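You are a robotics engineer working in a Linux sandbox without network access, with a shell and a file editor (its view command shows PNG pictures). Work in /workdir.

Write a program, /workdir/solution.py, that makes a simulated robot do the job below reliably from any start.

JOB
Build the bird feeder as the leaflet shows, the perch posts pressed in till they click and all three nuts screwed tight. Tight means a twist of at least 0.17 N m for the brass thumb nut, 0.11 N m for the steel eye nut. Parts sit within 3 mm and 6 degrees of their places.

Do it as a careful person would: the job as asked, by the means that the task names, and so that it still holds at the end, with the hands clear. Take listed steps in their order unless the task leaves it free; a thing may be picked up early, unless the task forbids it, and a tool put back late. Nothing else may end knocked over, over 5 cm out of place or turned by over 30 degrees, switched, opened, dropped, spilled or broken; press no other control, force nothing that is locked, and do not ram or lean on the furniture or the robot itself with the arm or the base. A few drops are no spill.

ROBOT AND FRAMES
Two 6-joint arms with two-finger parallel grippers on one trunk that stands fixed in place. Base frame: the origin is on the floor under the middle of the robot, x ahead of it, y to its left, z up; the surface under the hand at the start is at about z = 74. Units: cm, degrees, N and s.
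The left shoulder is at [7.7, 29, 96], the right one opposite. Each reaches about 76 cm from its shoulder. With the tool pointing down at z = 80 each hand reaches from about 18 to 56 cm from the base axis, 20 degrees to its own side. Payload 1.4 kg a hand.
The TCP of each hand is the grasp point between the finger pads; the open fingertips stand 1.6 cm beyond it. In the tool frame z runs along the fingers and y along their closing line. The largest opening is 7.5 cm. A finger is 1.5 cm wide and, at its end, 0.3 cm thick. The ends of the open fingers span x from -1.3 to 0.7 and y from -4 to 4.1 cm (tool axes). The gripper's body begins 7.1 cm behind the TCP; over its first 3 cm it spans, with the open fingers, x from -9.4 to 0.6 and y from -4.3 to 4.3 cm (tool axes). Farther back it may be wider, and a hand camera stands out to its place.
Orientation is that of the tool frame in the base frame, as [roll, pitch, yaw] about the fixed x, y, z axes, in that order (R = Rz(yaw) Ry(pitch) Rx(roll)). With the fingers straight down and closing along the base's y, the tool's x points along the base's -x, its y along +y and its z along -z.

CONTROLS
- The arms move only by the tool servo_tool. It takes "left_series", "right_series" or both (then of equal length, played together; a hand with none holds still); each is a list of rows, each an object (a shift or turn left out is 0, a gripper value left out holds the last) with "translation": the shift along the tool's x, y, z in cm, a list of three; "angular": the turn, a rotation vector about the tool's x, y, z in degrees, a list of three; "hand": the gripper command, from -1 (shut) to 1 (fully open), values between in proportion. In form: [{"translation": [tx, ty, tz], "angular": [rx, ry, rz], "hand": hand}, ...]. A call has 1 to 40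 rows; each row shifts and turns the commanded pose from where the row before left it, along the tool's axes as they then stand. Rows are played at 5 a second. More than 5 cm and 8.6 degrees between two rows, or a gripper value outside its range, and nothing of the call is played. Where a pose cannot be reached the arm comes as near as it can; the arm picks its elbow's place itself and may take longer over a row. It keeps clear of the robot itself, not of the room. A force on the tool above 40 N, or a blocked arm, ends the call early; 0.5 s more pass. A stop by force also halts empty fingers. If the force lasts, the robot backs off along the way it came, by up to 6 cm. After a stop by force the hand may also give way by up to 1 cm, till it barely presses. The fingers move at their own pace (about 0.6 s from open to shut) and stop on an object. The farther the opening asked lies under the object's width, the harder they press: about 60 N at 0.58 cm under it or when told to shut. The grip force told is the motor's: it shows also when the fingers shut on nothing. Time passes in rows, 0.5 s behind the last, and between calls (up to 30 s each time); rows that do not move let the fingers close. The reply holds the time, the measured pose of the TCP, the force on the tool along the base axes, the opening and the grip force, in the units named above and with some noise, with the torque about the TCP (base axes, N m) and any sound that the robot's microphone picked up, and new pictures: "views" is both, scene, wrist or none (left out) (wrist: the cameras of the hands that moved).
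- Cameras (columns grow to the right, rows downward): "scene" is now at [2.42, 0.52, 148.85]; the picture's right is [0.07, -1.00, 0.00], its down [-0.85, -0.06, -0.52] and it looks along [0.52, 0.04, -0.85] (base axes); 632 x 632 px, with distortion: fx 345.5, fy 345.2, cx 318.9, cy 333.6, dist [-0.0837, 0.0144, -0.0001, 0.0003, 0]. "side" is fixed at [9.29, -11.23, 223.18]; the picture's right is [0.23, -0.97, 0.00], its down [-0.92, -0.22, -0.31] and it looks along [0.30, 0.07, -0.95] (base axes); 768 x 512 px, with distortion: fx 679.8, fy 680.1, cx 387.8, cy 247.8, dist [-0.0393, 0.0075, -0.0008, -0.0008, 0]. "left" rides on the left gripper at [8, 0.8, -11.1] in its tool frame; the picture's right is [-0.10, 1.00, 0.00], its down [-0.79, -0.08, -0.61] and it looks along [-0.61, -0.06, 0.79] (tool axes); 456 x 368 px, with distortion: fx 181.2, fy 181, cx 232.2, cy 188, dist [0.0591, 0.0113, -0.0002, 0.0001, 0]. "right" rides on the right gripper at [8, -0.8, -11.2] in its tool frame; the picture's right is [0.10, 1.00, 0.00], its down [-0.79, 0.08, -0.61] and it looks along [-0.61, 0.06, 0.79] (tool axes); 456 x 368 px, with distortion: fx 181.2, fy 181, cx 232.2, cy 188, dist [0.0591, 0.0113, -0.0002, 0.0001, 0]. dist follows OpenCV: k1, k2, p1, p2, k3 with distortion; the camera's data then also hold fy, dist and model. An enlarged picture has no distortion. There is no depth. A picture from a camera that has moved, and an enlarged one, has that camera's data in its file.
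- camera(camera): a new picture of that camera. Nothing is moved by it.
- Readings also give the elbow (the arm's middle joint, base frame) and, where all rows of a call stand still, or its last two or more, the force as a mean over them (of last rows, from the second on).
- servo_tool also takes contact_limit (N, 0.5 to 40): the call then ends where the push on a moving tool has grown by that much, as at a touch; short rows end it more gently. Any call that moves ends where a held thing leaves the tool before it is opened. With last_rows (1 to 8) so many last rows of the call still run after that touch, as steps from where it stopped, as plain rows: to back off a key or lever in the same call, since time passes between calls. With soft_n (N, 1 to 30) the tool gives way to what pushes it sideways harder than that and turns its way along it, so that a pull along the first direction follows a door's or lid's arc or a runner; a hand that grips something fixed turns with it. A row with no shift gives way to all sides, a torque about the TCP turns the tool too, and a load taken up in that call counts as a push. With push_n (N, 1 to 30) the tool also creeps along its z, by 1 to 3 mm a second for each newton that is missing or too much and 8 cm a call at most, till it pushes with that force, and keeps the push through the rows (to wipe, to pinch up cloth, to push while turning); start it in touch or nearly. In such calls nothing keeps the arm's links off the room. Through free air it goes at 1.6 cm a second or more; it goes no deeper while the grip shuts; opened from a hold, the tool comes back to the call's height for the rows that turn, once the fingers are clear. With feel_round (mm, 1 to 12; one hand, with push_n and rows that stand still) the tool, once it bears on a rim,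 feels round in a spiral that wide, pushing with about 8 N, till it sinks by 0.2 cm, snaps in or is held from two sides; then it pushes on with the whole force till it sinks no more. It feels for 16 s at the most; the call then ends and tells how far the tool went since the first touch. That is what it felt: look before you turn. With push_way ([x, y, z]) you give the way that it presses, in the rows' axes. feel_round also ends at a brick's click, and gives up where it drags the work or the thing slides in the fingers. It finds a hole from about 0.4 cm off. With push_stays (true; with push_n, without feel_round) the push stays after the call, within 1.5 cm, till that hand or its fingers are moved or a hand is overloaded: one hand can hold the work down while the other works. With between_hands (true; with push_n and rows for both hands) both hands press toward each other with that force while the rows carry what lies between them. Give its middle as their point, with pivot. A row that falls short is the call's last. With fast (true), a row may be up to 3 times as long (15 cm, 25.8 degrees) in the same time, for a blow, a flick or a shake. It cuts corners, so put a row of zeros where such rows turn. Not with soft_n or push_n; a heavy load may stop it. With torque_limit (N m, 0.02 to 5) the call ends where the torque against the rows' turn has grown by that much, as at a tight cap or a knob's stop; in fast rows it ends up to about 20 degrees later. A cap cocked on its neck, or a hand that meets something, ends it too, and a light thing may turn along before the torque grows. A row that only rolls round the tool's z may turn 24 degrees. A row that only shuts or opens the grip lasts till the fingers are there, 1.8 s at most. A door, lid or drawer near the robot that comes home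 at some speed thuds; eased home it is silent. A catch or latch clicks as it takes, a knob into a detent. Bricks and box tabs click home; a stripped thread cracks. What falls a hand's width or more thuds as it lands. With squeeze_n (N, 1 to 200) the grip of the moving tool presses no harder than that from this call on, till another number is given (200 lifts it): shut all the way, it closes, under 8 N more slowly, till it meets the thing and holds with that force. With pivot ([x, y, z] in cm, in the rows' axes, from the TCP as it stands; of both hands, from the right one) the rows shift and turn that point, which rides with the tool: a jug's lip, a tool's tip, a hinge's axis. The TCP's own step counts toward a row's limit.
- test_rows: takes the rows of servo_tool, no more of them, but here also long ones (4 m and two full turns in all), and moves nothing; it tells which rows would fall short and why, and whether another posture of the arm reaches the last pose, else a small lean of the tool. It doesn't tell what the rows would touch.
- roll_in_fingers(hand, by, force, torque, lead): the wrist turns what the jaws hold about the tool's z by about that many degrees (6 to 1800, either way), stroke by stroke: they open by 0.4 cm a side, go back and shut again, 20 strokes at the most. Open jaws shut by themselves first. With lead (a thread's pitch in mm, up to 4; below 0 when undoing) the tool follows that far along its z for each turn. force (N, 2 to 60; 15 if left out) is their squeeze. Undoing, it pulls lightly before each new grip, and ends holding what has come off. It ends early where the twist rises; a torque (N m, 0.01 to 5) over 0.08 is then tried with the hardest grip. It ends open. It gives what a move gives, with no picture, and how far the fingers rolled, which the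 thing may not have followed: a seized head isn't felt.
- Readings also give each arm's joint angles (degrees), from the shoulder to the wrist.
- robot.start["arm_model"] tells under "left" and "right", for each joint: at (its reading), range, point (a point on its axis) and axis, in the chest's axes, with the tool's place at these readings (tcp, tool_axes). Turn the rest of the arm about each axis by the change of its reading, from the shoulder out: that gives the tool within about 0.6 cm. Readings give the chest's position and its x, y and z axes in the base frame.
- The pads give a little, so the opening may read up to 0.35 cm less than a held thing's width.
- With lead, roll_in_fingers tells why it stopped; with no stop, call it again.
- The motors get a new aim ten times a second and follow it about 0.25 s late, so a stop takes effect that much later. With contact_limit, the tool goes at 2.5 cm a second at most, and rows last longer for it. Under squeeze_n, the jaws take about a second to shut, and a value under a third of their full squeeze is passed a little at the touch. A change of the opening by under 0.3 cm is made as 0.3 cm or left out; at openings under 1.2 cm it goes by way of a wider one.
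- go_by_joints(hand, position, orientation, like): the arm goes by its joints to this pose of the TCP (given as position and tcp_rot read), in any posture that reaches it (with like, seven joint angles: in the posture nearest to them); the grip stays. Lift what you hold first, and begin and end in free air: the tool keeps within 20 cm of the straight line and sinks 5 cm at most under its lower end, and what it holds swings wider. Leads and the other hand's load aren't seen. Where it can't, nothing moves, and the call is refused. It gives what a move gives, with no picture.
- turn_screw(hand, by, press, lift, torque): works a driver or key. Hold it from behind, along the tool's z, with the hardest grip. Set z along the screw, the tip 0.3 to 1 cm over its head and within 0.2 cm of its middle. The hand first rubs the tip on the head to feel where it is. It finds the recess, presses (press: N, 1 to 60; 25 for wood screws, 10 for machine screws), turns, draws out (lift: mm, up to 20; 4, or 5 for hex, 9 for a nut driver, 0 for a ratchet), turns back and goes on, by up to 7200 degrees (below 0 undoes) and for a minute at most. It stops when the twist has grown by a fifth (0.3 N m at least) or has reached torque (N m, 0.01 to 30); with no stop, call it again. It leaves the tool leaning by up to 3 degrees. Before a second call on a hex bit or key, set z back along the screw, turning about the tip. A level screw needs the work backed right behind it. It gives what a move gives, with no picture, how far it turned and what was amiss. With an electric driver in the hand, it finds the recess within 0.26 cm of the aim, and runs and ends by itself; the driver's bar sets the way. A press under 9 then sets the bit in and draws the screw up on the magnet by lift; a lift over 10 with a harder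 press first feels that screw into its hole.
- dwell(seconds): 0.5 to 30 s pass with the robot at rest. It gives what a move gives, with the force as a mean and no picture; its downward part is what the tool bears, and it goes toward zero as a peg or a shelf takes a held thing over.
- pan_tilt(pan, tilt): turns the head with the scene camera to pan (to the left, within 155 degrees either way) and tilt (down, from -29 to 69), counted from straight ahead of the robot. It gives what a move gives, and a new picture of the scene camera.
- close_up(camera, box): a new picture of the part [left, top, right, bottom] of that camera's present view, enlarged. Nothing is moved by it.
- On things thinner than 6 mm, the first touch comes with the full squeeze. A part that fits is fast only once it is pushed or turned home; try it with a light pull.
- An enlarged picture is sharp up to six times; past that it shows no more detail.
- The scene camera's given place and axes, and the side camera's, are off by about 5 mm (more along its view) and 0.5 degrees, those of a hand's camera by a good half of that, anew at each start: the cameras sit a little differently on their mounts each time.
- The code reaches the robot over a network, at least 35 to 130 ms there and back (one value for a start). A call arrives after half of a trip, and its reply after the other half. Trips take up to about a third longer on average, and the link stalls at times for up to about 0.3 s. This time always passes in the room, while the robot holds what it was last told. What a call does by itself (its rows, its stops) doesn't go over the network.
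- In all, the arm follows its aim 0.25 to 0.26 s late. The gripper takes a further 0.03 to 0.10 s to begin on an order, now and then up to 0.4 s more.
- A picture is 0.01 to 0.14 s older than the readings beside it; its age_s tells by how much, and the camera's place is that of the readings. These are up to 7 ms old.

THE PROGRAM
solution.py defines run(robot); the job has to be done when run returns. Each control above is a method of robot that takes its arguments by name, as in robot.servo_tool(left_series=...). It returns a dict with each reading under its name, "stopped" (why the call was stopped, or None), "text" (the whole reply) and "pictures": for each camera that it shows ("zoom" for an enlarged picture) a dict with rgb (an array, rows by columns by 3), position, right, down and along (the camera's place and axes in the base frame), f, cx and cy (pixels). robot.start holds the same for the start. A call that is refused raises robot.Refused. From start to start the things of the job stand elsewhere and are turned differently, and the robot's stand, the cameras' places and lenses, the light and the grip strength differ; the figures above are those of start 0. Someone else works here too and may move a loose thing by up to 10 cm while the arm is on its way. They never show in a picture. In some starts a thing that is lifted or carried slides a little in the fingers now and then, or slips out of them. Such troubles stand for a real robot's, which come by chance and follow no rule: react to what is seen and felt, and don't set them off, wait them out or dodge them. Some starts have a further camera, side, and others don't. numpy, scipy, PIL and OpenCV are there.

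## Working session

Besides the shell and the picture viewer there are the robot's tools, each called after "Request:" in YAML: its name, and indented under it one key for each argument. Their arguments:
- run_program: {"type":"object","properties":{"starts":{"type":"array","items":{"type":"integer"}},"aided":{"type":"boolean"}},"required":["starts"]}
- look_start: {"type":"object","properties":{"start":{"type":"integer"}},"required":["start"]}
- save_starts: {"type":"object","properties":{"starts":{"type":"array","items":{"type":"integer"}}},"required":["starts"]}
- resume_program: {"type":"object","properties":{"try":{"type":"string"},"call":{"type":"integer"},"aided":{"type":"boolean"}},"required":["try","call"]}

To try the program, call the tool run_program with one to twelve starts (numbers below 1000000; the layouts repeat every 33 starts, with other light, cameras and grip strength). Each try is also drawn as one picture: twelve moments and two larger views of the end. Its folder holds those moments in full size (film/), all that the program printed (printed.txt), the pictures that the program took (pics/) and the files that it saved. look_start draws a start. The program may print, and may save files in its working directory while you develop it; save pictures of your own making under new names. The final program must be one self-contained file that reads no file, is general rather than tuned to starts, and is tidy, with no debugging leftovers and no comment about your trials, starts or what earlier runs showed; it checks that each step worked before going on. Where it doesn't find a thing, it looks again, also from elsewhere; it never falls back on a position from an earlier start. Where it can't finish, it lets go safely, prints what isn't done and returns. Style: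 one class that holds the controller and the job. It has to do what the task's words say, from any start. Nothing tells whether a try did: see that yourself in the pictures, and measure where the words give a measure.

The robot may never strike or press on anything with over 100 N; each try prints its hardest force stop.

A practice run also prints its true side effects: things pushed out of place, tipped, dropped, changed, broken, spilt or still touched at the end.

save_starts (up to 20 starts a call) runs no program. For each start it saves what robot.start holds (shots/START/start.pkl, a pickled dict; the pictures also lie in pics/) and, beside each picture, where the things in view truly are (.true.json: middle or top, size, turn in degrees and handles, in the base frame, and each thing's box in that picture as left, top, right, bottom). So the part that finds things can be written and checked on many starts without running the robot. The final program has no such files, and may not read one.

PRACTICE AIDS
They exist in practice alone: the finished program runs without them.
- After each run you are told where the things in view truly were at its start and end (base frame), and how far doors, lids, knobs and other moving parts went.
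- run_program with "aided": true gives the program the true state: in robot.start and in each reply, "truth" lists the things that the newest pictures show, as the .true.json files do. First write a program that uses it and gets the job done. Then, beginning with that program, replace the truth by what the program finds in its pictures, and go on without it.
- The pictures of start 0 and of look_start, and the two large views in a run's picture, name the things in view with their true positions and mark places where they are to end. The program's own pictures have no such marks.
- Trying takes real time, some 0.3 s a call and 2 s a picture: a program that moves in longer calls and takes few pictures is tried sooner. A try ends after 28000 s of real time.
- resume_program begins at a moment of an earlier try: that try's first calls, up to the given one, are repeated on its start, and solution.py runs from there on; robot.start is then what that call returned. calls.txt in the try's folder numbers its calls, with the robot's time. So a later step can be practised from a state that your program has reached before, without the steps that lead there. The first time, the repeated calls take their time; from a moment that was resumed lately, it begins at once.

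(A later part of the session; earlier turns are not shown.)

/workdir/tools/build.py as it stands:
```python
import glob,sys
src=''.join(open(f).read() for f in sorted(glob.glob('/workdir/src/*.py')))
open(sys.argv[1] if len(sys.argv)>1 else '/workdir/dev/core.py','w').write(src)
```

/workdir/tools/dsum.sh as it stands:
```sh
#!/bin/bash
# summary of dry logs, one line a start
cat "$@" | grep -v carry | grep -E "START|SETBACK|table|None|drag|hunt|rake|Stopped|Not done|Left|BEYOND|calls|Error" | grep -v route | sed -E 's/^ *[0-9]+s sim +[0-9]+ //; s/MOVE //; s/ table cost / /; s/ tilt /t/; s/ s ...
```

```bash
cd /workdir && wc -l src/*.py && ls tools && cat tmp/dry2.py && cat tools/dry.sh
```

```text
   192 src/00_head.py
   275 src/10_shapes.py
   161 src/15_gripper.py
   163 src/20_fit.py
   103 src/25_find.py
   116 src/27_grips.py
   327 src/30_class.py
   252 src/35_search.py
    91 src/37_watch.py
   102 src/40_plan.py
   289 src/45_choose.py
   257 src/50_move.py
   310 src/55_fit_in.py
   234 src/60_room.py
   143 src/70_job.py
  3015 total
build.py
dry.sh
dsum.sh
ed.py
last.sh
m2.py
mk.py
mont.py
pics.py
res.sh
seg.sh
stat.py
"""kinematic dry run: no pictures"""
import sys; args=sys.argv[1:]; sys.argv=sys.argv[:1]; __name__='x'
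sys.path.insert(0,'/workdir/dev')
from rig import *
import glob
def load(st):
    b=FeederBuilder.__new__(FeederBuilder); b.__dict__.update(pickle.load(open(glob.glob('/workdir/runs/03[12]_start%d/snap*.pkl'%st)[0],'rb'))); return b
import traceback
class KR:
    class Refused(Exception): pass
    def __init__(s,b): s.b=b; s.T={h:links(h,PARK)[-1] for h in SIDE}; s.w={h:7.5 for h in SIDE}; s.t=0; s.n=0; s.turned=0; s.pz=0
    def rep(s,stopped=None,text=''):
        r=dict(stopped=stopped,text=text,t=s.t)
        for h in SIDE:
            r.update({h+'_position':s.T[h][:3,3].tolist(),h+'_tcp_rot':Rotation.from_matrix(s.T[h][:3,:3]).as_euler('xyz',degrees=True),h+'_width':s.w[h],h+'_force':[0,0,0],h+'_ft_torque':[0,0,0],h+'_finger_force':0,h+'_joint angles':[0]*7})
        return r
    def go_by_joints(s,**a): return s.rep()
    def servo_tool(s,**a):
        s.n+=1; text=''; st=None; caller=[f.name for f in traceback.extract_stack()]
        for h in SIDE:
            R=a.get(h+'_series',[]); s.t+=0.2*len(R)+0.6*bool(R)
            for r in R:
                k=3 if a.get('fast') else 1
                if np.linalg.norm(r['translation'])>5*k or np.linalg.norm(r['angular'])>8.6*k or not np.isfinite(r['translation']+r['angular']).all(): raise s.Refused('row %s in %s'%(r,caller[-6:]))
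                if 'torque_limit' in a and 'tighten' in caller:
                    s.turned+=abs(r['angular'][2])
                    if s.turned>2000: st='the torque grew'; break
                s.T[h]=s.T[h]@step(np.r_[r['translation'],np.array(r['angular'])*DEG])
                if joint_room(joint_angles(h,s.T[h]))<-6: print('   BEYOND',caller[-6:],joint_angles(h,s.T[h]))
                if 'hand' in r: s.w[h]=3.75*(r['hand']+1) if r['hand']>-1 else s.b.ew
        if 'press_post' in caller and 'close_on' not in caller: text='heard: snap'
        if 'start_nut' in caller: s.turned=0
        return s.rep(st,text)
class Sim(FeederBuilder):
    def out(s,*w): print('  %4.0fs sim %4.0f'%(time.time()-s.t0,s.robot.t),*w,flush=True)
    def note(s,*w):
        if w[0]=='setback': s.out('SETBACK',w[1],[(f.name) for f in traceback.extract_tb(w[1].__traceback__)[1:]] if isinstance(w[1],Trouble) else traceback.format_exc())
        if w[0]=='snap' or (w[0]=='setback' and not s.setbacks): pickle.dump({k:v for k,v in s.__dict__.items() if k not in('robot','begin','learn_hands')},open('/workdir/tmp/dry/%s%d.pkl'%('last' if w[0]=='snap' else 'bad',s.st),'wb'))
        if w[0]=='setback':
            if s.setbacks>=2: raise KeyboardInterrupt
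        if w[0]=='move' and V: s.out(str(say(w[1])).split(' to ')[0])
        if w[0] in('drag','relay','rake'): s.out(*w[:3 if w[0]=='relay' else 9])
        if w[0]=='route' and w[1] and (V or not w[2]):
            if not w[2]: s.out('carry',w[1],'RRT')
            else: P=s.tools_at(s.carrier(w[1]),np.array(w[2]))[:,:3,3]; s.out('   carry',w[1],'n',len(P),'z %.0f %.0f %.0f'%(P[0,2],P[:,2].max(),P[-1,2]),'xmin %.0f'%P[:,0].min())
    def inspect(s,c,n,*a,**k): s.pics+=1; return True
    def sight(s,*a): s.pics+=1; return True
    def look_around(s,h): s.pics+=1
    def take_stock(s):
        for h in SIDE: s.park(h)
    def hunt(s,names):
        n=names[0]; t=time.time(); P,bl=s.table_points(); v=s.viewpoints(P); s.out('hunt',n,len(P),bl.sum(),len(v),max(x[2][bl].sum() for x in v),'%.1fs'%(time.time()-t)); s.things.append(n); s.seated(n,s.free_places(n)[0],spread(.1,1)); s.fast.add(n); raise StopIteration
    def install(s,sort):
        try: FeederBuilder.install(s,sort)
        except StopIteration: pass
    def route(s,h,a,g,w,o,l,m):
        t=time.time(); r=FeederBuilder.route(s,h,a,g,w,o,l,m); t=time.time()-t
        if t>1.5: s.out('route %.1fs'%t,m,r is not None,h,np.round(a),np.round(g),s.held(h),[f.name for f in traceback.extract_stack()][-6:-2])
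        return r
    def close_on(s,m): s.ew=m['width']-0.05; FeederBuilder.close_on(s,m)
def ldry(n):
    b=FeederBuilder.__new__(FeederBuilder); b.__dict__.update(pickle.load(open('/workdir/tmp/dry/%s.pkl'%n,'rb'))); return b
V=args[0]=='v'
R=args[V]=='r'
for st in map(int,args[V+R:]):
    b=load(st)
    if R: b=ldry('last%d'%st); b.__class__=Sim; b.t0=time.time(); b.robot=KR(b); b.robot.T=dict(b.reading); b.call('go_by_joints'); b.command=dict(b.reading); b.begin=b.learn_hands=lambda:None; print('START',st,'resumed'); b.build(); continue
    b; b.__class__=Sim; b.t0=time.time(); b.seat={n:b.value[n] for n in b.things if kind(n)=='rod'}; b.robot=KR(b); b.pics=0; b.st=st
    b.call('go_by_joints'); b.command=dict(b.reading)
    print('START',st,np.round(b.pose('floor')[:2,3]))
    b.begin=lambda:None; b.learn_hands=lambda:None
    with contextlib.suppress(KeyboardInterrupt): b.build()
    b.out('calls',b.robot.n,'pics',b.pics)
#!/bin/bash
# dry.sh starts... : two processes
export OMP_NUM_THREADS=1 OPENBLAS_NUM_THREADS=1
cd /workdir; python3 tools/build.py
printf "%s\n" "$@" | xargs -P ${P:-2} -I{} sh -c "python3 tmp/dry2.py v $R {} > tmp/dry/{}.txt 2>&1"
for s in "$@"; do cat tmp/dry/$s.txt; done | tools/dsum.sh
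```

```bash
cd /workdir && cat src/00_head.py src/15_gripper.py
```

```text
"""Builds the bird feeder of the leaflet with two arms.

Every part has an edge model that is fitted to enlarged pictures.  One Kalman filter joins these
fits: it holds the poses of the parts and cameras and the errors of both arms' readings.  A planner
picks hand, grip and path for each part, and each step is checked by sight and touch.
Lengths are in cm, forces in N; angles are in degrees, but radians inside six-vectors.
"""
import collections
import contextlib
import itertools

import cv2
import numpy as np
from scipy.sparse import csr_matrix
from scipy.sparse.csgraph import dijkstra
from scipy.spatial import ConvexHull, KDTree
from scipy.spatial.transform import Rotation

TABLE = 74.0
SIDE = {'left': 1, 'right': -1}
OTHER = {'left': 'right', 'right': 'left'}
JOINT_LOW = np.array([-148.0, -88, 2, -88, 2, -118])
JOINT_HIGH = np.array([173.0, 118, 175, 88, 178, 118])
X, Y, UP = np.eye(3)
DEG = np.pi / 180


# ---------------------------------------------------------------- poses

def unit(v):
    v = np.asarray(v, float)
    return v / (np.linalg.norm(v, axis=-1, keepdims=True) + 1e-12)


def shift(x=0.0, y=0.0, z=0.0):
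    T = np.eye(4)
    T[:3, 3] = x, y, z
    return T


def turn(axis, degrees):
    """Pose, or array of poses, turned about the axis 0, 1 or 2."""
    a = np.asarray(degrees, float) * DEG
    T = np.zeros(a.shape + (4, 4))
    i, j = (axis + 1) % 3, (axis + 2) % 3
    T[..., axis, axis] = T[..., 3, 3] = 1
    T[..., i, i] = T[..., j, j] = np.cos(a)
    T[..., j, i] = np.sin(a)
    T[..., i, j] = -np.sin(a)
    return T


def frame(R, p):
    T = np.eye(4)
    T[:3, :3], T[:3, 3] = R, p
    return T


def inv(T):
    return np.linalg.inv(T)


def apply(T, P):
    return np.asarray(P, float) @ T[:3, :3].T + T[:3, 3]


def step(d):
    """The pose that a six-vector (shift, rotation vector) stands for."""
    return frame(cv2.Rodrigues(np.array(d[3:], float))[0], d[:3])


def delta(A, B):
    """The six-vector from pose A to pose B, in A's axes."""
    D = inv(A) @ B
    return np.r_[D[:3, 3], Rotation.from_matrix(D[:3, :3]).as_rotvec()]


def apart(A, B):
    """Distance and angle between two poses."""
    d = delta(A, B)
    return np.linalg.norm(d[:3]), np.linalg.norm(d[3:]) / DEG


def adjoint(T):
    R = T[:3, :3]
    return np.block([[R, np.cross(T[:3, 3], R.T).T], [np.zeros((3, 3)), R]])


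def spread(place, angle):
    """Covariance of a six-vector from its standard deviations (one or three each)."""
    return np.diag(np.r_[np.ones(3) * place, np.ones(3) * angle * DEG] ** 2)


def level_spread(T, middle, place, yaw, height=0.04, lean=0.3):
    """Covariance, in its own axes, of a thing at T that may slide and turn on a level surface."""
    A = adjoint(frame(T[:3, :3].T, middle))
    return A @ spread((place, place, height), (lean, lean, yaw)) @ A.T


def heading(v):
    return np.arctan2(v[1], v[0]) / DEG


def tilt(T):
    return np.arccos(np.clip(T[2, 2], -1, 1)) / DEG


def straight(A, B, length=4.0, angle=7.0):
    """Poses on the straight way from A (left out) to B."""
    far, turned = apart(A, B)
    n = max(1, int(np.ceil(max(far / length, turned / angle))))
    d = delta(A, B)
    return [A @ step(d * k / n) for k in range(1, n + 1)]


def nearest_on(line, T):
    """The pose on a line of poses that is nearest to T."""
    dense = [line[0]] + [P for A, B in zip(line, line[1:]) for P in straight(A, B, 0.02, 0.3)]
    return min(dense, key=lambda P: np.linalg.norm(P[:3, 3] - T[:3, 3]) + np.linalg.norm(P[:3, :3] - T[:3, :3]))


def rows(start, way):
    """The servo's rows that lead through some poses."""
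    steps = [delta(A, B) for A, B in zip([start] + list(way), way)]
    return [dict(translation=d[:3].tolist(), angular=(d[3:] / DEG).tolist()) for d in steps]


# ---------------------------------------------------------------- the arm

def links(hand, q):
    """Frames of an arm's six links and of its tool, for one set of joint angles or many."""
    q, s = np.asarray(q, float), SIDE[hand]
    F = [shift(6, 30 * s, 96) @ turn(2, -s * q[..., 0])]
    F.append(F[-1] @ shift(2, 0, 0) @ turn(1, q[..., 1]))
    F.append(F[-1] @ shift(0, 0, 26.4) @ turn(1, q[..., 2]))
    F.append(F[-1] @ shift(-6, 0, 24.5) @ turn(1, q[..., 3]))
    F.append(F[-1] @ shift(0, 0, 7.4) @ turn(0, s * (90 - q[..., 4])))
    F.append(F[-1] @ turn(2, -s * q[..., 5]))
    F.append(F[-1] @ shift(4.39, 0, 16.63))
    return F


def joint_angles(hand, T):
    """Joint angles for one tool pose or many; nan beyond the arm's length."""
    s = SIDE[hand]
    wrist = (T @ [-4.39, 0, -16.63, 1])[..., :3] - [6, 30 * s, 96]
    swing = np.arctan2(wrist[..., 1], wrist[..., 0])
    local = turn(2, -swing / DEG) @ T
    pitch = (np.arctan2(local[..., 0, 2], local[..., 2, 2]) + 1) % (2 * np.pi) - 1
    side = np.arcsin(np.clip(-local[..., 1, 2], -1, 1))
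    out = np.hypot(wrist[..., 0], wrist[..., 1]) - 2 - 7.4 * np.sin(pitch)
    high = wrist[..., 2] - 7.4 * np.cos(pitch)
    upper, fore = 26.4, np.hypot(24.5, 6)
    cosine = (out ** 2 + high ** 2 - upper ** 2 - fore ** 2) / (2 * upper * fore)
    bend = np.arccos(np.where(np.abs(cosine) <= 1, cosine, np.nan))
    shoulder = np.arctan2(out, high) - np.arctan2(fore * np.sin(bend), upper + fore * np.cos(bend))
    elbow = bend + np.arctan2(6, 24.5)
    rest = turn(0, -side / DEG) @ turn(1, -pitch / DEG) @ local
    roll = np.arctan2(rest[..., 1, 0], rest[..., 0, 0])
    return np.stack([-s * swing, shoulder, elbow, pitch - shoulder - elbow,
                     np.pi / 2 - s * side, -s * roll], -1) / DEG


def joint_room(q):
    """Degrees left to the nearest joint stop or to the stretched elbow; negative beyond them."""
    low = np.maximum(JOINT_LOW, [-148, -88, 22, -88, 15, -118])
    high = np.minimum(JOINT_HIGH, [173, 118, 165, 88, 165, 118])
    return np.nan_to_num(np.minimum(q - low, high - q).min(-1), nan=-99)


def wrist_reach(q):
    """How far the wrist lies out from the shoulder's upright axis."""
    upper, fore, hand = (np.cumsum(q[..., 1:4], -1) * DEG).T
    return 2 + 26.4 * np.sin(upper) + 24.5 * np.sin(fore) - 6 * np.cos(fore) + 7.4 * np.sin(hand)


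def joint_twists(hand, F):
    """What one degree of each joint does, as columns of six-vectors in the base frame."""
    s = SIDE[hand]
    axes = [-s * F[0][:3, 2], F[1][:3, 1], F[2][:3, 1], F[3][:3, 1], -s * F[4][:3, 0], -s * F[5][:3, 2]]
    return np.array([np.r_[np.cross(f[:3, 3], a), a] for f, a in zip(F, axes)]).T * DEG


def joint_loads(hand, F):
    """Torque of the arm's own weight on each joint, N m."""
    twists, load = joint_twists(hand, F) / DEG, np.zeros(6)
    for link, middle, mass in ((1, (0, 0, 13), 1.3), (2, (-4, 0, 12), 0.9), (3, (0, 0, 5), 0.45),
                               (4, (0, 0, 2), 0.4), (5, (0, 0, 6), 0.7)):
        weight = -0.0981 * mass * UP
        load[:link + 1] += (np.r_[weight, np.cross(apply(F[link], middle), weight)] @ twists)[:link + 1]
    return load


# The finger's section, from its tip up: z, the x of its slanted edge, and its thickness.
FINGER = np.array([(1.6, -0.8, 0.29), (0.0, -2.0, 0.58), (-1.05, -2.9, 0.76), (-4.3, -5.8, 2.17), (-6.3, -7.0, 2.7)])
FINGER_FRONT = 0.6
SIGHT = unit([-8, 0, 12])   # from the hand's camera to the fingertips
CARRIAGE = box((-9.4, 0.7), (-6.4, 6.4), (-8.8, -5.6))
FINGER_CORNERS = np.array([(x, y, z) for z, back, thick in FINGER for x in (FINGER_FRONT, back) for y in (0, thick)])
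FINGER_SOLIDS = {s: np.array([hull(np.array([(x, s * y, z) for z, back, thick in FINGER[k:k + 3]
                                             for x in (FINGER_FRONT, back) for y in (0, thick)])) for k in (0, 2)])
                 for s in (1, -1)}


def fingers_shape(width=7.5):
    """The outline of the fingers as the hand's camera sees it."""
    edges = []
    for s in (1, -1):
        pad = np.array([(0.5, 0, 1.6), (-0.75, 0, 1.55), (-3.28, 0, -2)]) + [0, s * width / 2, 0]
        back = np.array([(0.6, 0.29, 1.5), (0.57, 0.76, -1.05), (0.53, 2.17, -4.3)]) * [1, s, 1] + [0, s * width / 2, 0]
        for k in (0, 1):
            edges += line(pad[k], pad[k + 1], (0, -s, 0), (-k, 0.3 * s, 1), 0.15)
            edges += line(back[k], back[k + 1], (1, 0, 0), (-1, 0.3 * s, 0), 0.2)
        edges += line((0.6, s * (width / 2 + 0.06), 1.6), (0.6, s * (width / 2 + 0.22), 1.6), (1, 0, 0), UP, 0.04)
    return make_shape(edges, [box((-9.4, 0.6), (-4.3, 4.3), (-8.7, -7.1))])


def gripper_solids(width):
    """Fingers and their carriage in the tool frame, for what they hide."""
    reach = max(4.4, width / 2 + 2.7)
    return np.concatenate([moved_solids(shift(0, s * width / 2, 0), FINGER_SOLIDS[s]) for s in (1, -1)]
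                          + [[hull(np.vstack([box((-9.4, 0.7), (-reach, reach), (-8.8, -6.1)), box((-9.4,), (-reach, reach), (-5.1,))]))]])


def finger_balls():
    """Both shut fingers as balls (x, y, z, radius) in the tool frame."""
    balls = []
    for z in (1.45, 0.9, 0.3, -0.4, -1.2, -2.1, -3.1, -4.2, -5.3):
        back, thick = (np.interp(-z, -FINGER[:, 0], FINGER[:, k]) for k in (1, 2))
        r = thick / 2
        for x in np.linspace(FINGER_FRONT - r, back + r, 3 + (z < 0) + (z < -1)):
            balls += [(x, s * r, z, r) for s in (1, -1)]
    return np.array(balls)


FINGER_BALLS = finger_balls()
CARRIAGE_BALLS = np.array([(x, y, z, r) for x, z, r in [(x, -7.4, 1.2) for x in np.linspace(-8.3, -0.5, 6)] + [(-8.9, -5.7, 0.65)]
                           for y in np.linspace(-3.2, 3.2, 6)])
MOTOR_BALLS = {hand: np.array([(-4.4, 0, z, 3.0) for z in (-10.5, -12.5, -14.5)] + [(-7.5, y, -10.0, 1.3) for y in (-0.7, 0.7)]
                              + [(x, s * 0.065 * (x + 4.4), -12.3, 0.55) for x in np.arange(-1, 8, 0.9)]
                              + [(8.65, s * 0.85, -11.9, 1.55)]) for hand, s in SIDE.items()}


def carried(T, balls, sideways=None):
    """Where some balls are at each of many poses, perhaps shifted along the poses' y."""
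    P = balls[:, :3] @ T[:, :3, :3].transpose(0, 2, 1) + T[:, None, :3, 3]
    return P if sideways is None else P + sideways[..., None] * T[:, None, :3, 1]


ARM_BALLS = {2: np.array([(0, 0, 0, 5.0)] + [(-6, 0, z, 4.2) for z in (5, 10, 15, 20)]),
             3: np.array([(0, 0, 0, 4.6), (-3.5, 0, 3, 3.8), (-5.5, 0, 7.4, 3.8), (-2, 0, 7.4, 3.8), (0.5, 0, 7.4, 3.4)]),
             1: np.array([(0, 0, 20, 4.6)])}


def arm_pieces(s):
    """An arm as it looks from outside: convex pieces, each with the link that carries it."""
    beams = [(1, 0, 3, 3.6, 0, 24), (1, 0, 3.5, 4.4, 21, 29.5), (2, -4.7, 4.7, 4, -3, 5), (2, -6, 2.8, 3.3, 3, 21),
             (2, -6, 2.8, 3.8, 19, 27), (3, -5.5, 3.5, 3, 3, 10.5), (3, 0, 3, 3, -2, 10), (6, -4.4, 3.1, 3.1, -17, -8.5)]
    pieces = [(link, extrude(circle(1, corners=8) * [a, b] * 1.12 + [x, 0], low, high)) for link, x, a, b, low, high in beams]
    return pieces + [(6, box((-2, 8), (-0.45, 0.45), (-12.75, -11.85)) @ [[1, 0.065 * s, 0], [0, 1, 0], [0, 0, 1]] + [0, 0.29 * s, 0]),
                     (6, box((7.5, 9.8), (-1.1, 1.1), (-13.1, -10.8)) + [0, 0.85 * s, 0])]


ARM_PIECES = {hand: [(link, corners, hull(corners)) for link, corners in arm_pieces(s)] for hand, s in SIDE.items()}
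PLATE = box((-20, 16.2), (-45, 45), (79.5, 86.2))    # the arms' mounting plate
PLATE_SOLID = np.array([hull(PLATE)])

ROBOT_BOXES = [PLATE + [0.6, 0, 0], box((-20, 6), (-9, 9), (86, 160))] + [box((0, 12), (24 * s, 36 * s), (86, 101)) for s in (1, -1)]
ROBOT_BOXES += [box((-50, 120), (68 * s, 90 * s), (0, 200)) for s in (1, -1)]    # the arms stay over the table
ARM_BOXES = {1: box((-6, 6), (-6.5, 6.5), (-6, 33)), 2: box((-11.5, 5), (-6, 6), (-6, 30)), 3: box((-10, 5), (-5, 5), (-5, 12))}
HAND_BOX = box((-9.5, 10.3), (-6.5, 6.5), (-17, 1.6))
SWEEP = np.array([0.8, 0.8, 0.6, 0.4, 0.3, 0.2])   # cm that a degree of each joint moves the hand, at most


def gripper_obstacles(hand, T, width):
    """A gripper at some pose as obstacles: convex solids, each with the low and high corner of a box round it."""
    solids = list(gripper_solids(width)) + [solid for link, _, solid in ARM_PIECES[hand] if link == 6]
    return [(apply(T, HAND_BOX).min(0), apply(T, HAND_BOX).max(0), moved_solids(T, solid)) for solid in solids]


def arm_obstacles(hand, F, width):
    """A whole arm, with its links at F, as obstacles."""
    placed = [apply(F[link], corners) for link, corners in ARM_BOXES.items()]
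    return [(corners.min(0), corners.max(0), hull(corners)) for corners in placed] + gripper_obstacles(hand, F[6], width)


def gripper_gaps(hand, T, width, obstacles):
    """The least gaps, up to 3 cm, at many tool poses: of the fingers, and of the rest of the gripper."""
    half = np.reshape(width, (-1, 1)) / 2
    fingers = carried(T, FINGER_BALLS, half * np.sign(FINGER_BALLS[:, 1]))
    carriage = carried(T, CARRIAGE_BALLS, np.maximum(half - 1.6, 0) * CARRIAGE_BALLS[:, 1] / 3.2)
    body = np.concatenate([carriage, carried(T, MOTOR_BALLS[hand])], 1)
    return gaps(fingers, FINGER_BALLS[:, 3], obstacles), gaps(body, np.r_[CARRIAGE_BALLS[:, 3], MOTOR_BALLS[hand][:, 3]], obstacles)


def raised(T, height):
    """Tool poses lifted straight up or, if the fingers' plane leans much, as steeply as that plane allows."""
    y, T = T[..., :3, 1], T.copy()
    T[..., :3, 3] += height * unit(UP - y * y[..., 2:] * (np.abs(y[..., 2:]) > 0.45) - 0.001 * T[..., :3, 2])
    return T


def gaps(P, radii, obstacles):
    """For each row of ball centres, the least gap (up to 3 cm) to the table and to some obstacles."""
    least = np.minimum((P[..., 2] - radii).min(1) - TABLE, 3)
    low, high = (P - radii[:, None]).min(1) - 3, (P + radii[:, None]).max(1) + 3
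    for a, b, planes in obstacles:
        rows = np.flatnonzero((low < b).all(1) & (high > a).all(1))
        if len(rows):
            near = np.maximum(a - P[rows], P[rows] - b).max(2) - radii
            i, j = np.nonzero(near < least[rows, None])
            depth = (P[rows[i], j] @ planes[:, :3].T + planes[:, 3]).max(1) - radii[j]
            np.minimum.at(least, rows[i], np.maximum(depth, near[i, j]))
    return least


def gaps_between(outlines, other, ways=np.zeros((1, 2))):
    """The gaps in plan between convex outlines and another one; the outlines may be swept along some ways."""
    D = circle(1, corners=360).T
    return ((other @ D).min(0) - (outlines @ D).max(-2) - np.maximum(ways @ D, 0)).max(-1)


def cheapest_path(cost, first, last):
    """The cheapest way between two cells of a grid, as flat indices, or None."""
    cells = np.argwhere(cost < np.inf)
    flat = np.ravel_multi_index(cells.T, cost.shape)
    i, j = KDTree(cells).query_pairs(1.8, output_type='ndarray').T
    weights = np.linalg.norm(cells[i] - cells[j], axis=1) * (cost.flat[flat[i]] + cost.flat[flat[j]])
    total, before = dijkstra(csr_matrix((weights, (flat[i], flat[j])), (cost.size,) * 2), False, last, True)
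    path = [first]
    while total[first] < np.inf and path[-1] != last:
        path.append(before[path[-1]])
    return np.array(path) if path[-1] == last else None


def branch(node):
    while node:
        yield node[0]
        node = node[1]


def shortened(path, is_free, rng):
    """Cuts corners off a path wherever the cut is free."""
    for _ in range(14):
        if len(path) > 2:
            i, j = sorted(rng.choice(len(path) - 1, 2, replace=False))
            a, b = (path[k] + (path[k + 1] - path[k]) * rng.random() for k in (i, j))
            if is_free(a, b):
                path = path[:i + 1] + [a, b] + path[j + 1:]
    for i in range(len(path) - 2, 0, -1):
        if is_free(path[i - 1], path[i + 1]):
            del path[i]
    return path
```

```bash
cd /workdir && cat src/45_choose.py
```

```text
    # ------------------------------------------------------------ choosing hand, grip and place

    def reach_cost(self, hand, T, lifts, least):
        """How awkward many tool poses are, with the same ones raised; infinite if the joints have less room than `least`."""
        room = np.min([joint_room(self.angles_for(hand, raised(T, z))) for z in lifts], 0)
        return np.where(room > least, np.maximum(14 - room, 0) ** 2 / 60 + 1.6 * (1 + T[..., 2, 2]), np.inf)

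    def crowding_cost(self, hand, T, widths, obstacles, lifts):
        """How tight it is at many tool poses and above them; infinite where the arm has no room."""
        cost = np.zeros(len(T))
        for z in lifts:
            i = np.flatnonzero(cost < np.inf)
            if len(i):
                fingers, body = self.clearances(hand, raised(T[i], z), widths[i], obstacles)
                tight = np.maximum(1.6 - body, 0) ** 2 + 4 * np.maximum(0.13 - fingers, 0)
                cost[i] = np.where((fingers > 0.04) & (body > 0.35), np.maximum(cost[i], tight), np.inf)
        return cost

    def stances(self, hand, T, widths, obstacles, lifts, extra=0.0, room=3):
        """Tool poses to choose from, a row for each grasp.  Their crowding is worked out only when needed."""
        return dict(hand=hand, poses=T, widths=np.broadcast_to(widths, T.shape[:2]), obstacles=obstacles, lifts=lifts,
                    cost=self.reach_cost(hand, T, (0, lifts[-1]), room) + extra, checked=np.zeros(T.shape[:2], bool))

    def cheapest(self, costs, stages, limit=np.inf):
        """The least cost, under a limit, of a grasp with one of its stances at each stage; gives it with
        the grasp's row and the stances' columns, or None."""
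        while len(costs):
            total = costs + sum(stage['cost'].min(1) for stage in stages)
            best = np.argsort(total)[:min(60, np.count_nonzero(total < limit))]
            if not len(best):
                break
            columns = [stage['cost'][best].argmin(1) for stage in stages]
            for stage, column in zip(stages, columns):
                fresh = ~stage['checked'][best, column]
                if fresh[0]:
                    i = best[fresh], column[fresh]
                    stage['cost'][i] += self.crowding_cost(stage['hand'], stage['poses'][i], stage['widths'][i],
                                                           stage['obstacles'], stage['lifts'])
                    stage['checked'][i] = True
                    break
            else:
                return total[best[0]], best[0], [column[0] for column in columns]
        return None

    def free_places(self, name):
        """The places on the floor that a part of this kind may still go to."""
        taken = [self.seat[n] for n in self.seat if kind(n) == kind(name)]
        return [T for T in PLACES[kind(name)].poses if all(apart(T, other)[0] > 1 for other in taken)]

    def fitting_goal(self, name):
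        """The poses in which a part may be put into the feeder."""
        _, keep_above, rises, _ = PLACES[kind(name)]
        tips = [shift(0, 0, 0.17) @ turn(0, a) for a in (5, -5)] if name == 'wedge' else [np.eye(4)]
        turns = alike('thumb' if kind(name) in NUTS else name)
        poses = np.concatenate([self.pose('floor') @ T @ tip @ turns for T in self.free_places(name) for tip in tips])
        return dict(fits=True, poses=poses, plane=(UP, keep_above), extra=0.0,
                    lifts=(0, 1.5, max(4, rises[0] / 2), max(4, rises[0] + 1.5)))

    def leaving(self, name, hand, G, widths, goal, lenient=False):
        """The stances in which a hand may let go of a part at a goal."""
        T = goal['poses'][None] @ G[:, None]
        extra = goal['extra'] + (6 if goal['fits'] else 1) * np.maximum(T[..., 2, :3] @ SIGHT + 0.68, 0)
        if goal['fits']:    # a stretched arm has no reach to spare and no fine control
            extra += 0.0025 * np.maximum(58 - np.nan_to_num(self.angles_for(hand, raised(T, goal['lifts'][-1]))[..., 2]), 0) ** 2
        if goal['fits'] and kind(name) in NUTS:    # the first stroke has to be made with the same grip
            stroke = 15 * run_lengths((joint_room(self.angles_for(hand, T)) > 4).reshape(len(G), -1, 24)).reshape(extra.shape)
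            lean = np.arccos(np.clip(-T[..., 2, 2], -1, 1)) / DEG
            fine = (stroke > 100) & (lean < 32) if lenient else (stroke > 120) & (lean < 27)
            extra += np.where(fine, 0.01 * np.maximum(210 - stroke, 0) + 0.04 * lean, np.inf)
        return self.stances(hand, T, np.maximum(widths + 0.45, 1.25)[:, None], self.obstacles([name]), goal['lifts'], extra, 0.5 if lenient else 3)

    def placing_costs(self, name):
        """For each hand, the least cost of putting a part into the feeder, however it has to lie for that."""
        goal = self.fitting_goal(name)
        G, widths, costs = grasps(name, [goal['plane']] + [ground_under(rests(name)[0], 0)] * (kind(name) not in ('eye', 'post')))
        return {hand: (self.cheapest(costs, [self.leaving(name, hand, G, widths, goal)]) or [np.inf])[0] for hand in SIDE}

    def best_move(self, name, source, goal, slant=False, limit=np.inf):
        """The best way to take a part from a pose to a goal, or None.  The goal keeps what holds for all
        sources of one attitude."""
        attitude = tuple(np.round(source[2], 1))
        if attitude not in goal:
            G, widths, costs = grasps(name, [bed_of(name, source), goal['plane']])
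            costs = costs + 0.5 * self.setbacks * self.rng.random(len(G))
            goal[attitude] = G, widths, costs, [self.leaving(name, hand, G, widths, goal) for hand in SIDE if len(G)]
        G, widths, costs, ends = goal[attitude]
        best = None
        for end in ends:
            usable = np.flatnonzero(costs + end['cost'].min(1) < limit)
            if not len(usable):
                continue
            T, openings, extra = self.approaches(name, source, G[usable], widths[usable], slant)
            start = self.stances(end['hand'], T, openings, end['obstacles'] + self.solids_at(name, source), (0, 1.5, 4), extra)
            some = some_rows(end, usable)
            found = self.cheapest(costs[usable], [start, some], limit)
            end['cost'][usable], end['checked'][usable] = some['cost'], some['checked']
            if found:
                limit, g, (s, t) = found
                best = dict(name=name, hand=end['hand'], cost=limit, grasp=G[usable[g]], width=widths[usable[g]], goal=goal,
                            reach=inv(source) @ T[g, s], opening=openings[g, s], target=goal['poses'][t])
        return best

    def best_hold(self, name, choices, obstacles, slant=False, way=None, hands=SIDE):
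        """The best of some grasps (poses, widths, costs) to take hold of a thing where it is, and perhaps
        to drag it some way; or None."""
        G, widths, costs = choices
        source, best = self.pose(name), None
        T, openings, extra = self.approaches(name, source, G, widths, slant)
        costs, each = (costs[:, None] + extra).ravel() + 0.5 * self.setbacks * self.rng.random(extra.size), T.shape[1]
        T, openings = T.reshape(-1, 1, 4, 4), openings.reshape(-1, 1)
        for hand in hands if len(G) else ():
            stages = [self.stances(hand, T, openings, obstacles, (0, 1.5, 4))]
            if way is not None:
                stages.append(self.stances(hand, shift(*way) @ T, openings, self.obstacles(self.group(name)), (0, 4)))
            found = self.cheapest(costs, stages, best['cost'] if best else np.inf)
            if found:
                cost, k, _ = found
                best = dict(name=name, hand=hand, cost=cost, grasp=G[k // each], width=widths[k // each],
                            reach=inv(source) @ T[k, 0], opening=openings[k, 0])
        return best

    def best_relay(self, name, giver, grasp, width):
        """The best way to pass a part, which one hand has at some grasp, to the other hand, so that it can be put
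        into the feeder; or None."""
        hand, goal, obstacles = OTHER[giver], self.fitting_goal(name), self.obstacles([name])
        G, widths, costs = map(np.concatenate, zip(*[grasps(name, [goal['plane']], pads) for pads in (PAD, PAD[2:], PAD[5:])]))
        aloft = shift(0, 0, 200)
        for opening, back in itertools.product((width, width + 0.8), (0, 3)):
            fingers, body = gripper_gaps(hand, aloft @ G @ shift(0, 0, -back), widths + 1.1, gripper_obstacles(giver, aloft @ grasp, opening))
            costs = np.where((body > 1.5) & (fingers > 0.3), costs + 2 * np.maximum(0.6 - fingers, 0), np.inf)
        for g in np.flatnonzero(costs < np.inf):
            view = inv(G[g] @ shift(0, 0, -1) @ self.value[hand + ' eye'])
            unseen = hidden(apply(view, self.shape(name)['points']), moved_solids(view @ grasp, gripper_solids(width))).mean()
            costs[g] += 3 * unseen if unseen < 0.5 else np.inf
        end = self.leaving(name, hand, G, widths, goal)
        usable = [g for g in np.argsort(costs + end['cost'].min(1))[:30] if costs[g] + end['cost'][g].min() < np.inf]
        if not usable:
            return None
        T, extra = self.meetings(giver, name, grasp, width, obstacles)
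        start = self.stances(hand, (T @ inv(grasp))[None] @ G[usable, None], widths[usable, None] + 1.1, obstacles, (0, 4), extra)
        for _ in range(40):
            found = self.cheapest(costs[usable], [start, some_rows(end, usable)])
            if not found:
                break
            cost, g, (m, _) = found
            other = arm_obstacles(giver, self.links_at(giver, T[m]), width) + self.solids_at(name, T[m] @ inv(grasp))
            fingers, body = self.clearances(hand, np.array([raised(start['poses'][g, m], z) for z in (0, 1.5, 4)]), widths[usable[g]] + 1.1, other)
            if fingers.min() > 0.25 and body.min() > 1.4:
                return dict(name=name, hand=hand, cost=cost, grasp=G[usable[g]], width=widths[usable[g]], goal=goal,
                            reach=G[usable[g]], opening=min(widths[usable[g]] + 1.1, 7.5), meeting=T[m])
            start['cost'][:, m] = np.inf
        return None

    def meetings(self, hand, name, grasp, width, obstacles):
        """Tool poses in which a hand may hold out a part, with their costs; low ones are better."""
        T = np.tile(np.eye(4), (12000, 1, 1))
        T[:, :3, :3] = Rotation.from_quat(self.rng.normal(size=(len(T), 4))).as_matrix()
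        T[:, :3, 3] = self.rng.triangular((24, -25, 78), (32, 0, 78), (50, 25, 104), (len(T), 3))
        T = T[joint_room(self.angles_for(hand, T @ shift(0, 0, -4))) > 3]
        room = joint_room(self.angles_for(hand, T))
        T, room = T[room > 8][:1000], room[room > 8][:1000]
        gap = np.minimum(*self.clearances(hand, T, width, obstacles, apply(inv(grasp), self.shape(name)['corners'])))
        return T, np.where(gap > 2.5, 0.2 * (T[:, 2, 3] - 78) + 0.12 * np.maximum(31 - T[:, 0, 3], 0) + np.maximum(20 - room, 0) ** 2 / 150, np.inf)

    def relayed_move(self, name, giver):
        """The best way for a hand to take up a part that has to be turned over by passing it to the other hand; or None."""
        G, widths, costs = grasps(name, [bed_of(name, self.pose(name))])
        for slant in (False,) * 5 + (True,) * 2:
            hold = self.best_hold(name, (G, widths, costs), self.obstacles(), slant, hands=[giver])
            onward = hold and self.best_relay(name, giver, hold['grasp'], hold['width'])
            if onward:
                return dict(hold, cost=hold['cost'] + 0.3 * onward['cost'], goal=onward['goal'], relayed=True)
            if hold:
                costs = np.where([self.differ(g, hold['grasp']) for g in G], costs, np.inf)
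        return None

    def group(self, name):
        """A thing with all that it stands in and all that stands in that."""
        root = self.parent[name] or name
        return [n for n in self.things if root in (n, self.parent[n])]

    def approaches(self, name, source, G, widths, slant):
        """Tool poses that lead to some grasps of a thing, square to them or, with `slant`, also askew."""
        skews, tips = [0], [0]
        if slant and (self.parent[name] or name in STANDS.values() or name == 'floor'):
            tips = [0, 3, -3, 6, -6]
        elif slant:
            skews, tips = [0] if kind(name) in NUTS else [0, 15, -15, 30, -30, 45, -45], [0, 8, -8, 15, -15, 24, -24]
        top = apply(source, self.shape(name)['corners'])[:, 2].max()
        return slanted(source @ G, widths, top - 0.5 * (kind(name) in ('post', 'eye')) - 0.2, skews, tips)

    def footprint(self, name, T):
        return cv2.convexHull(apply(T, self.shape(name)['corners'])[:, :2].astype(np.float32))

    def room_map(self, skip, lanes=(), blind=True):
        """For each square centimetre (x, y + 100), how far it lies from things, lanes, the head's
        blind spots and the table's rim."""
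        free = np.zeros((120, 200), np.uint8)
        cv2.fillConvexPoly(free, np.round(self.table[..., ::-1] + [100, 0]).astype(np.int32), 1)
        free = cv2.dilate(free, np.ones((3, 3), np.uint8))
        points, unseen = self.table_points()
        x, y = points[unseen & blind, :2].astype(int).T
        free[x, y + 100] = 0
        for outline in [self.footprint(n, self.pose(n)) for n in self.things if n not in skip] + list(lanes):
            cv2.fillConvexPoly(free, np.round(outline[..., ::-1] + [100, 0]).astype(np.int32), 0)
        return cv2.distanceTransform(free, cv2.DIST_L2, 5) - 0.5

    def room_at(self, room, name, T):
        x, y = np.round(apply(T, self.shape(name)['edges'][::3, :3])[:, :2] + [0, 100]).astype(int).T
        return room[np.clip(x, 0, 119), np.clip(y, 0, 199)].min()

    def free_spots(self, room, name, count):
        """Well spread places on the table with room round them, those within easy reach first."""
        grid = np.array(list(itertools.product(range(25, 70), range(-48, 49))))
        spare = room[grid[:, 0], grid[:, 1] + 100] - min(self.shape(name)['size'][:2]) / 2
        far = np.hypot(grid[:, 0] - 6, np.abs(grid[:, 1]) - 30)
        spots = []
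        for k in np.argsort(0.05 * np.linalg.norm(grid - [30, 0], axis=1) + 0.3 * np.maximum(far - 46, 0) - np.minimum(spare, 4)):
            if spare[k] > 1 and len(spots) < count and all(np.linalg.norm(grid[k] - p) > 7 for p in spots):
                spots.append(grid[k])
        return spots

    def table_goal(self, name, rest, onward=None, hands=SIDE, lanes=()):
        """Free poses on the table for a part, each with the cost of taking it on to a further goal.  Where that
        cannot be done, those within easy reach of one of some hands are the better."""
        room, poses, extra = self.room_map([name], lanes), [], []
        standing = tilt(rest) < 5
        for (x, y), yaw in itertools.product(self.free_spots(room, name, 14), range(0, self.shape(name)['headings'] if standing else 360, 20)):
            T = shift(x, y, TABLE) @ turn(2, yaw) @ rest
            spare = self.room_at(room, name, T)
            if spare > 1:
                move = onward and self.best_move(name, T, onward, limit=min(extra, default=5) + 3)
                poses += list(T @ alike(name)) if standing else [T]
                far = min(np.hypot(x - 6, y - 30 * SIDE[hand]) for hand in hands)
                cost = move['cost'] if move else DEAD_END + 0.3 * max(far - 42, 0) + 0.3 * max(3 - spare, 0) + 0.3 * self.rng.random()
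                extra += [cost] * (len(poses) - len(extra))
        return self.resting_goal(poses or [shift(999, 0, TABLE) @ rest], extra or [DEAD_END])

    def resting_goal(self, poses, extra):
        return dict(fits=False, poses=np.array(poses), extra=np.array(extra), lifts=(0, 1.5, 4), plane=ground_under(poses[0]))

    def move_to(self, name, goal, limit=np.inf):
        """The best way to take a part from where it is to a goal, askew only if that helps much."""
        move = self.best_move(name, self.pose(name), goal, False, limit)
        if not move or (goal['fits'] and move['cost'] > 4):
            move = self.best_move(name, self.pose(name), goal, True, move['cost'] if move else limit) or move
        return move

    def plan(self, name):
        """The best next move for a part: into the feeder, or to a place from where that can be done."""
        fitting = self.fitting_goal(name)
        move = self.move_to(name, fitting, DEAD_END)
        if (move and move['cost'] < 5) or kind(name) == 'pane' or not self.can_take(name):
            return move
        costs = self.placing_costs(name)
        hands = [hand for hand in sorted(SIDE, key=costs.get) if costs[hand] < min(costs.values()) + 3] or list(SIDE)
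        if tilt(self.pose(name)) > 20 and kind(name) != 'post':
            hands = [OTHER[hand] for hand in hands]
            for relayed in filter(None, (self.relayed_move(name, hand) for hand in hands)):
                if relayed['cost'] < (move['cost'] if move else DEAD_END):
                    return relayed
        for goal in self.stopovers(name, fitting, hands):
            move = self.move_to(name, goal, move['cost'] - 1.5 if move else np.inf) or move
            if move:
                break
        return move

    def stopovers(self, name, fitting, hands):
        """Goals on the table from which a part may get on into the feeder, the most promising first."""
        first, *others = self.ways_to_rest(name)
        laid = self.table_goal(name, first, fitting, hands)
        if kind(name) == 'post' and (laid['extra'].min() > 6 or tilt(self.pose(name)) < 20):
            stood = self.table_goal(name, rests(name)[1], fitting, hands)
            yield stood
            laid = self.table_goal(name, first, stood, hands)
        yield laid
        for rest in others:
            yield self.table_goal(name, rest, fitting, hands)

    def ways_to_rest(self, name):
        """The poses in which a part may be put on the table: as it was laid out, else those nearest to its present attitude."""
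        first, *others = rests(name)
        return [first] + sorted(others, key=lambda T: -T[2, 2] * self.pose(name)[2, 2] - np.abs(T[2, :2] * self.pose(name)[2, :2]).sum())[:2]

    def can_take(self, name, skip=(), more=()):
        """The best hold on a part where it lies, with some things left out and some obstacles added."""
        choices = grasps(name, [bed_of(name, self.pose(name))])
        return self.best_hold(name, choices, self.obstacles(skip) + list(more), True)
```

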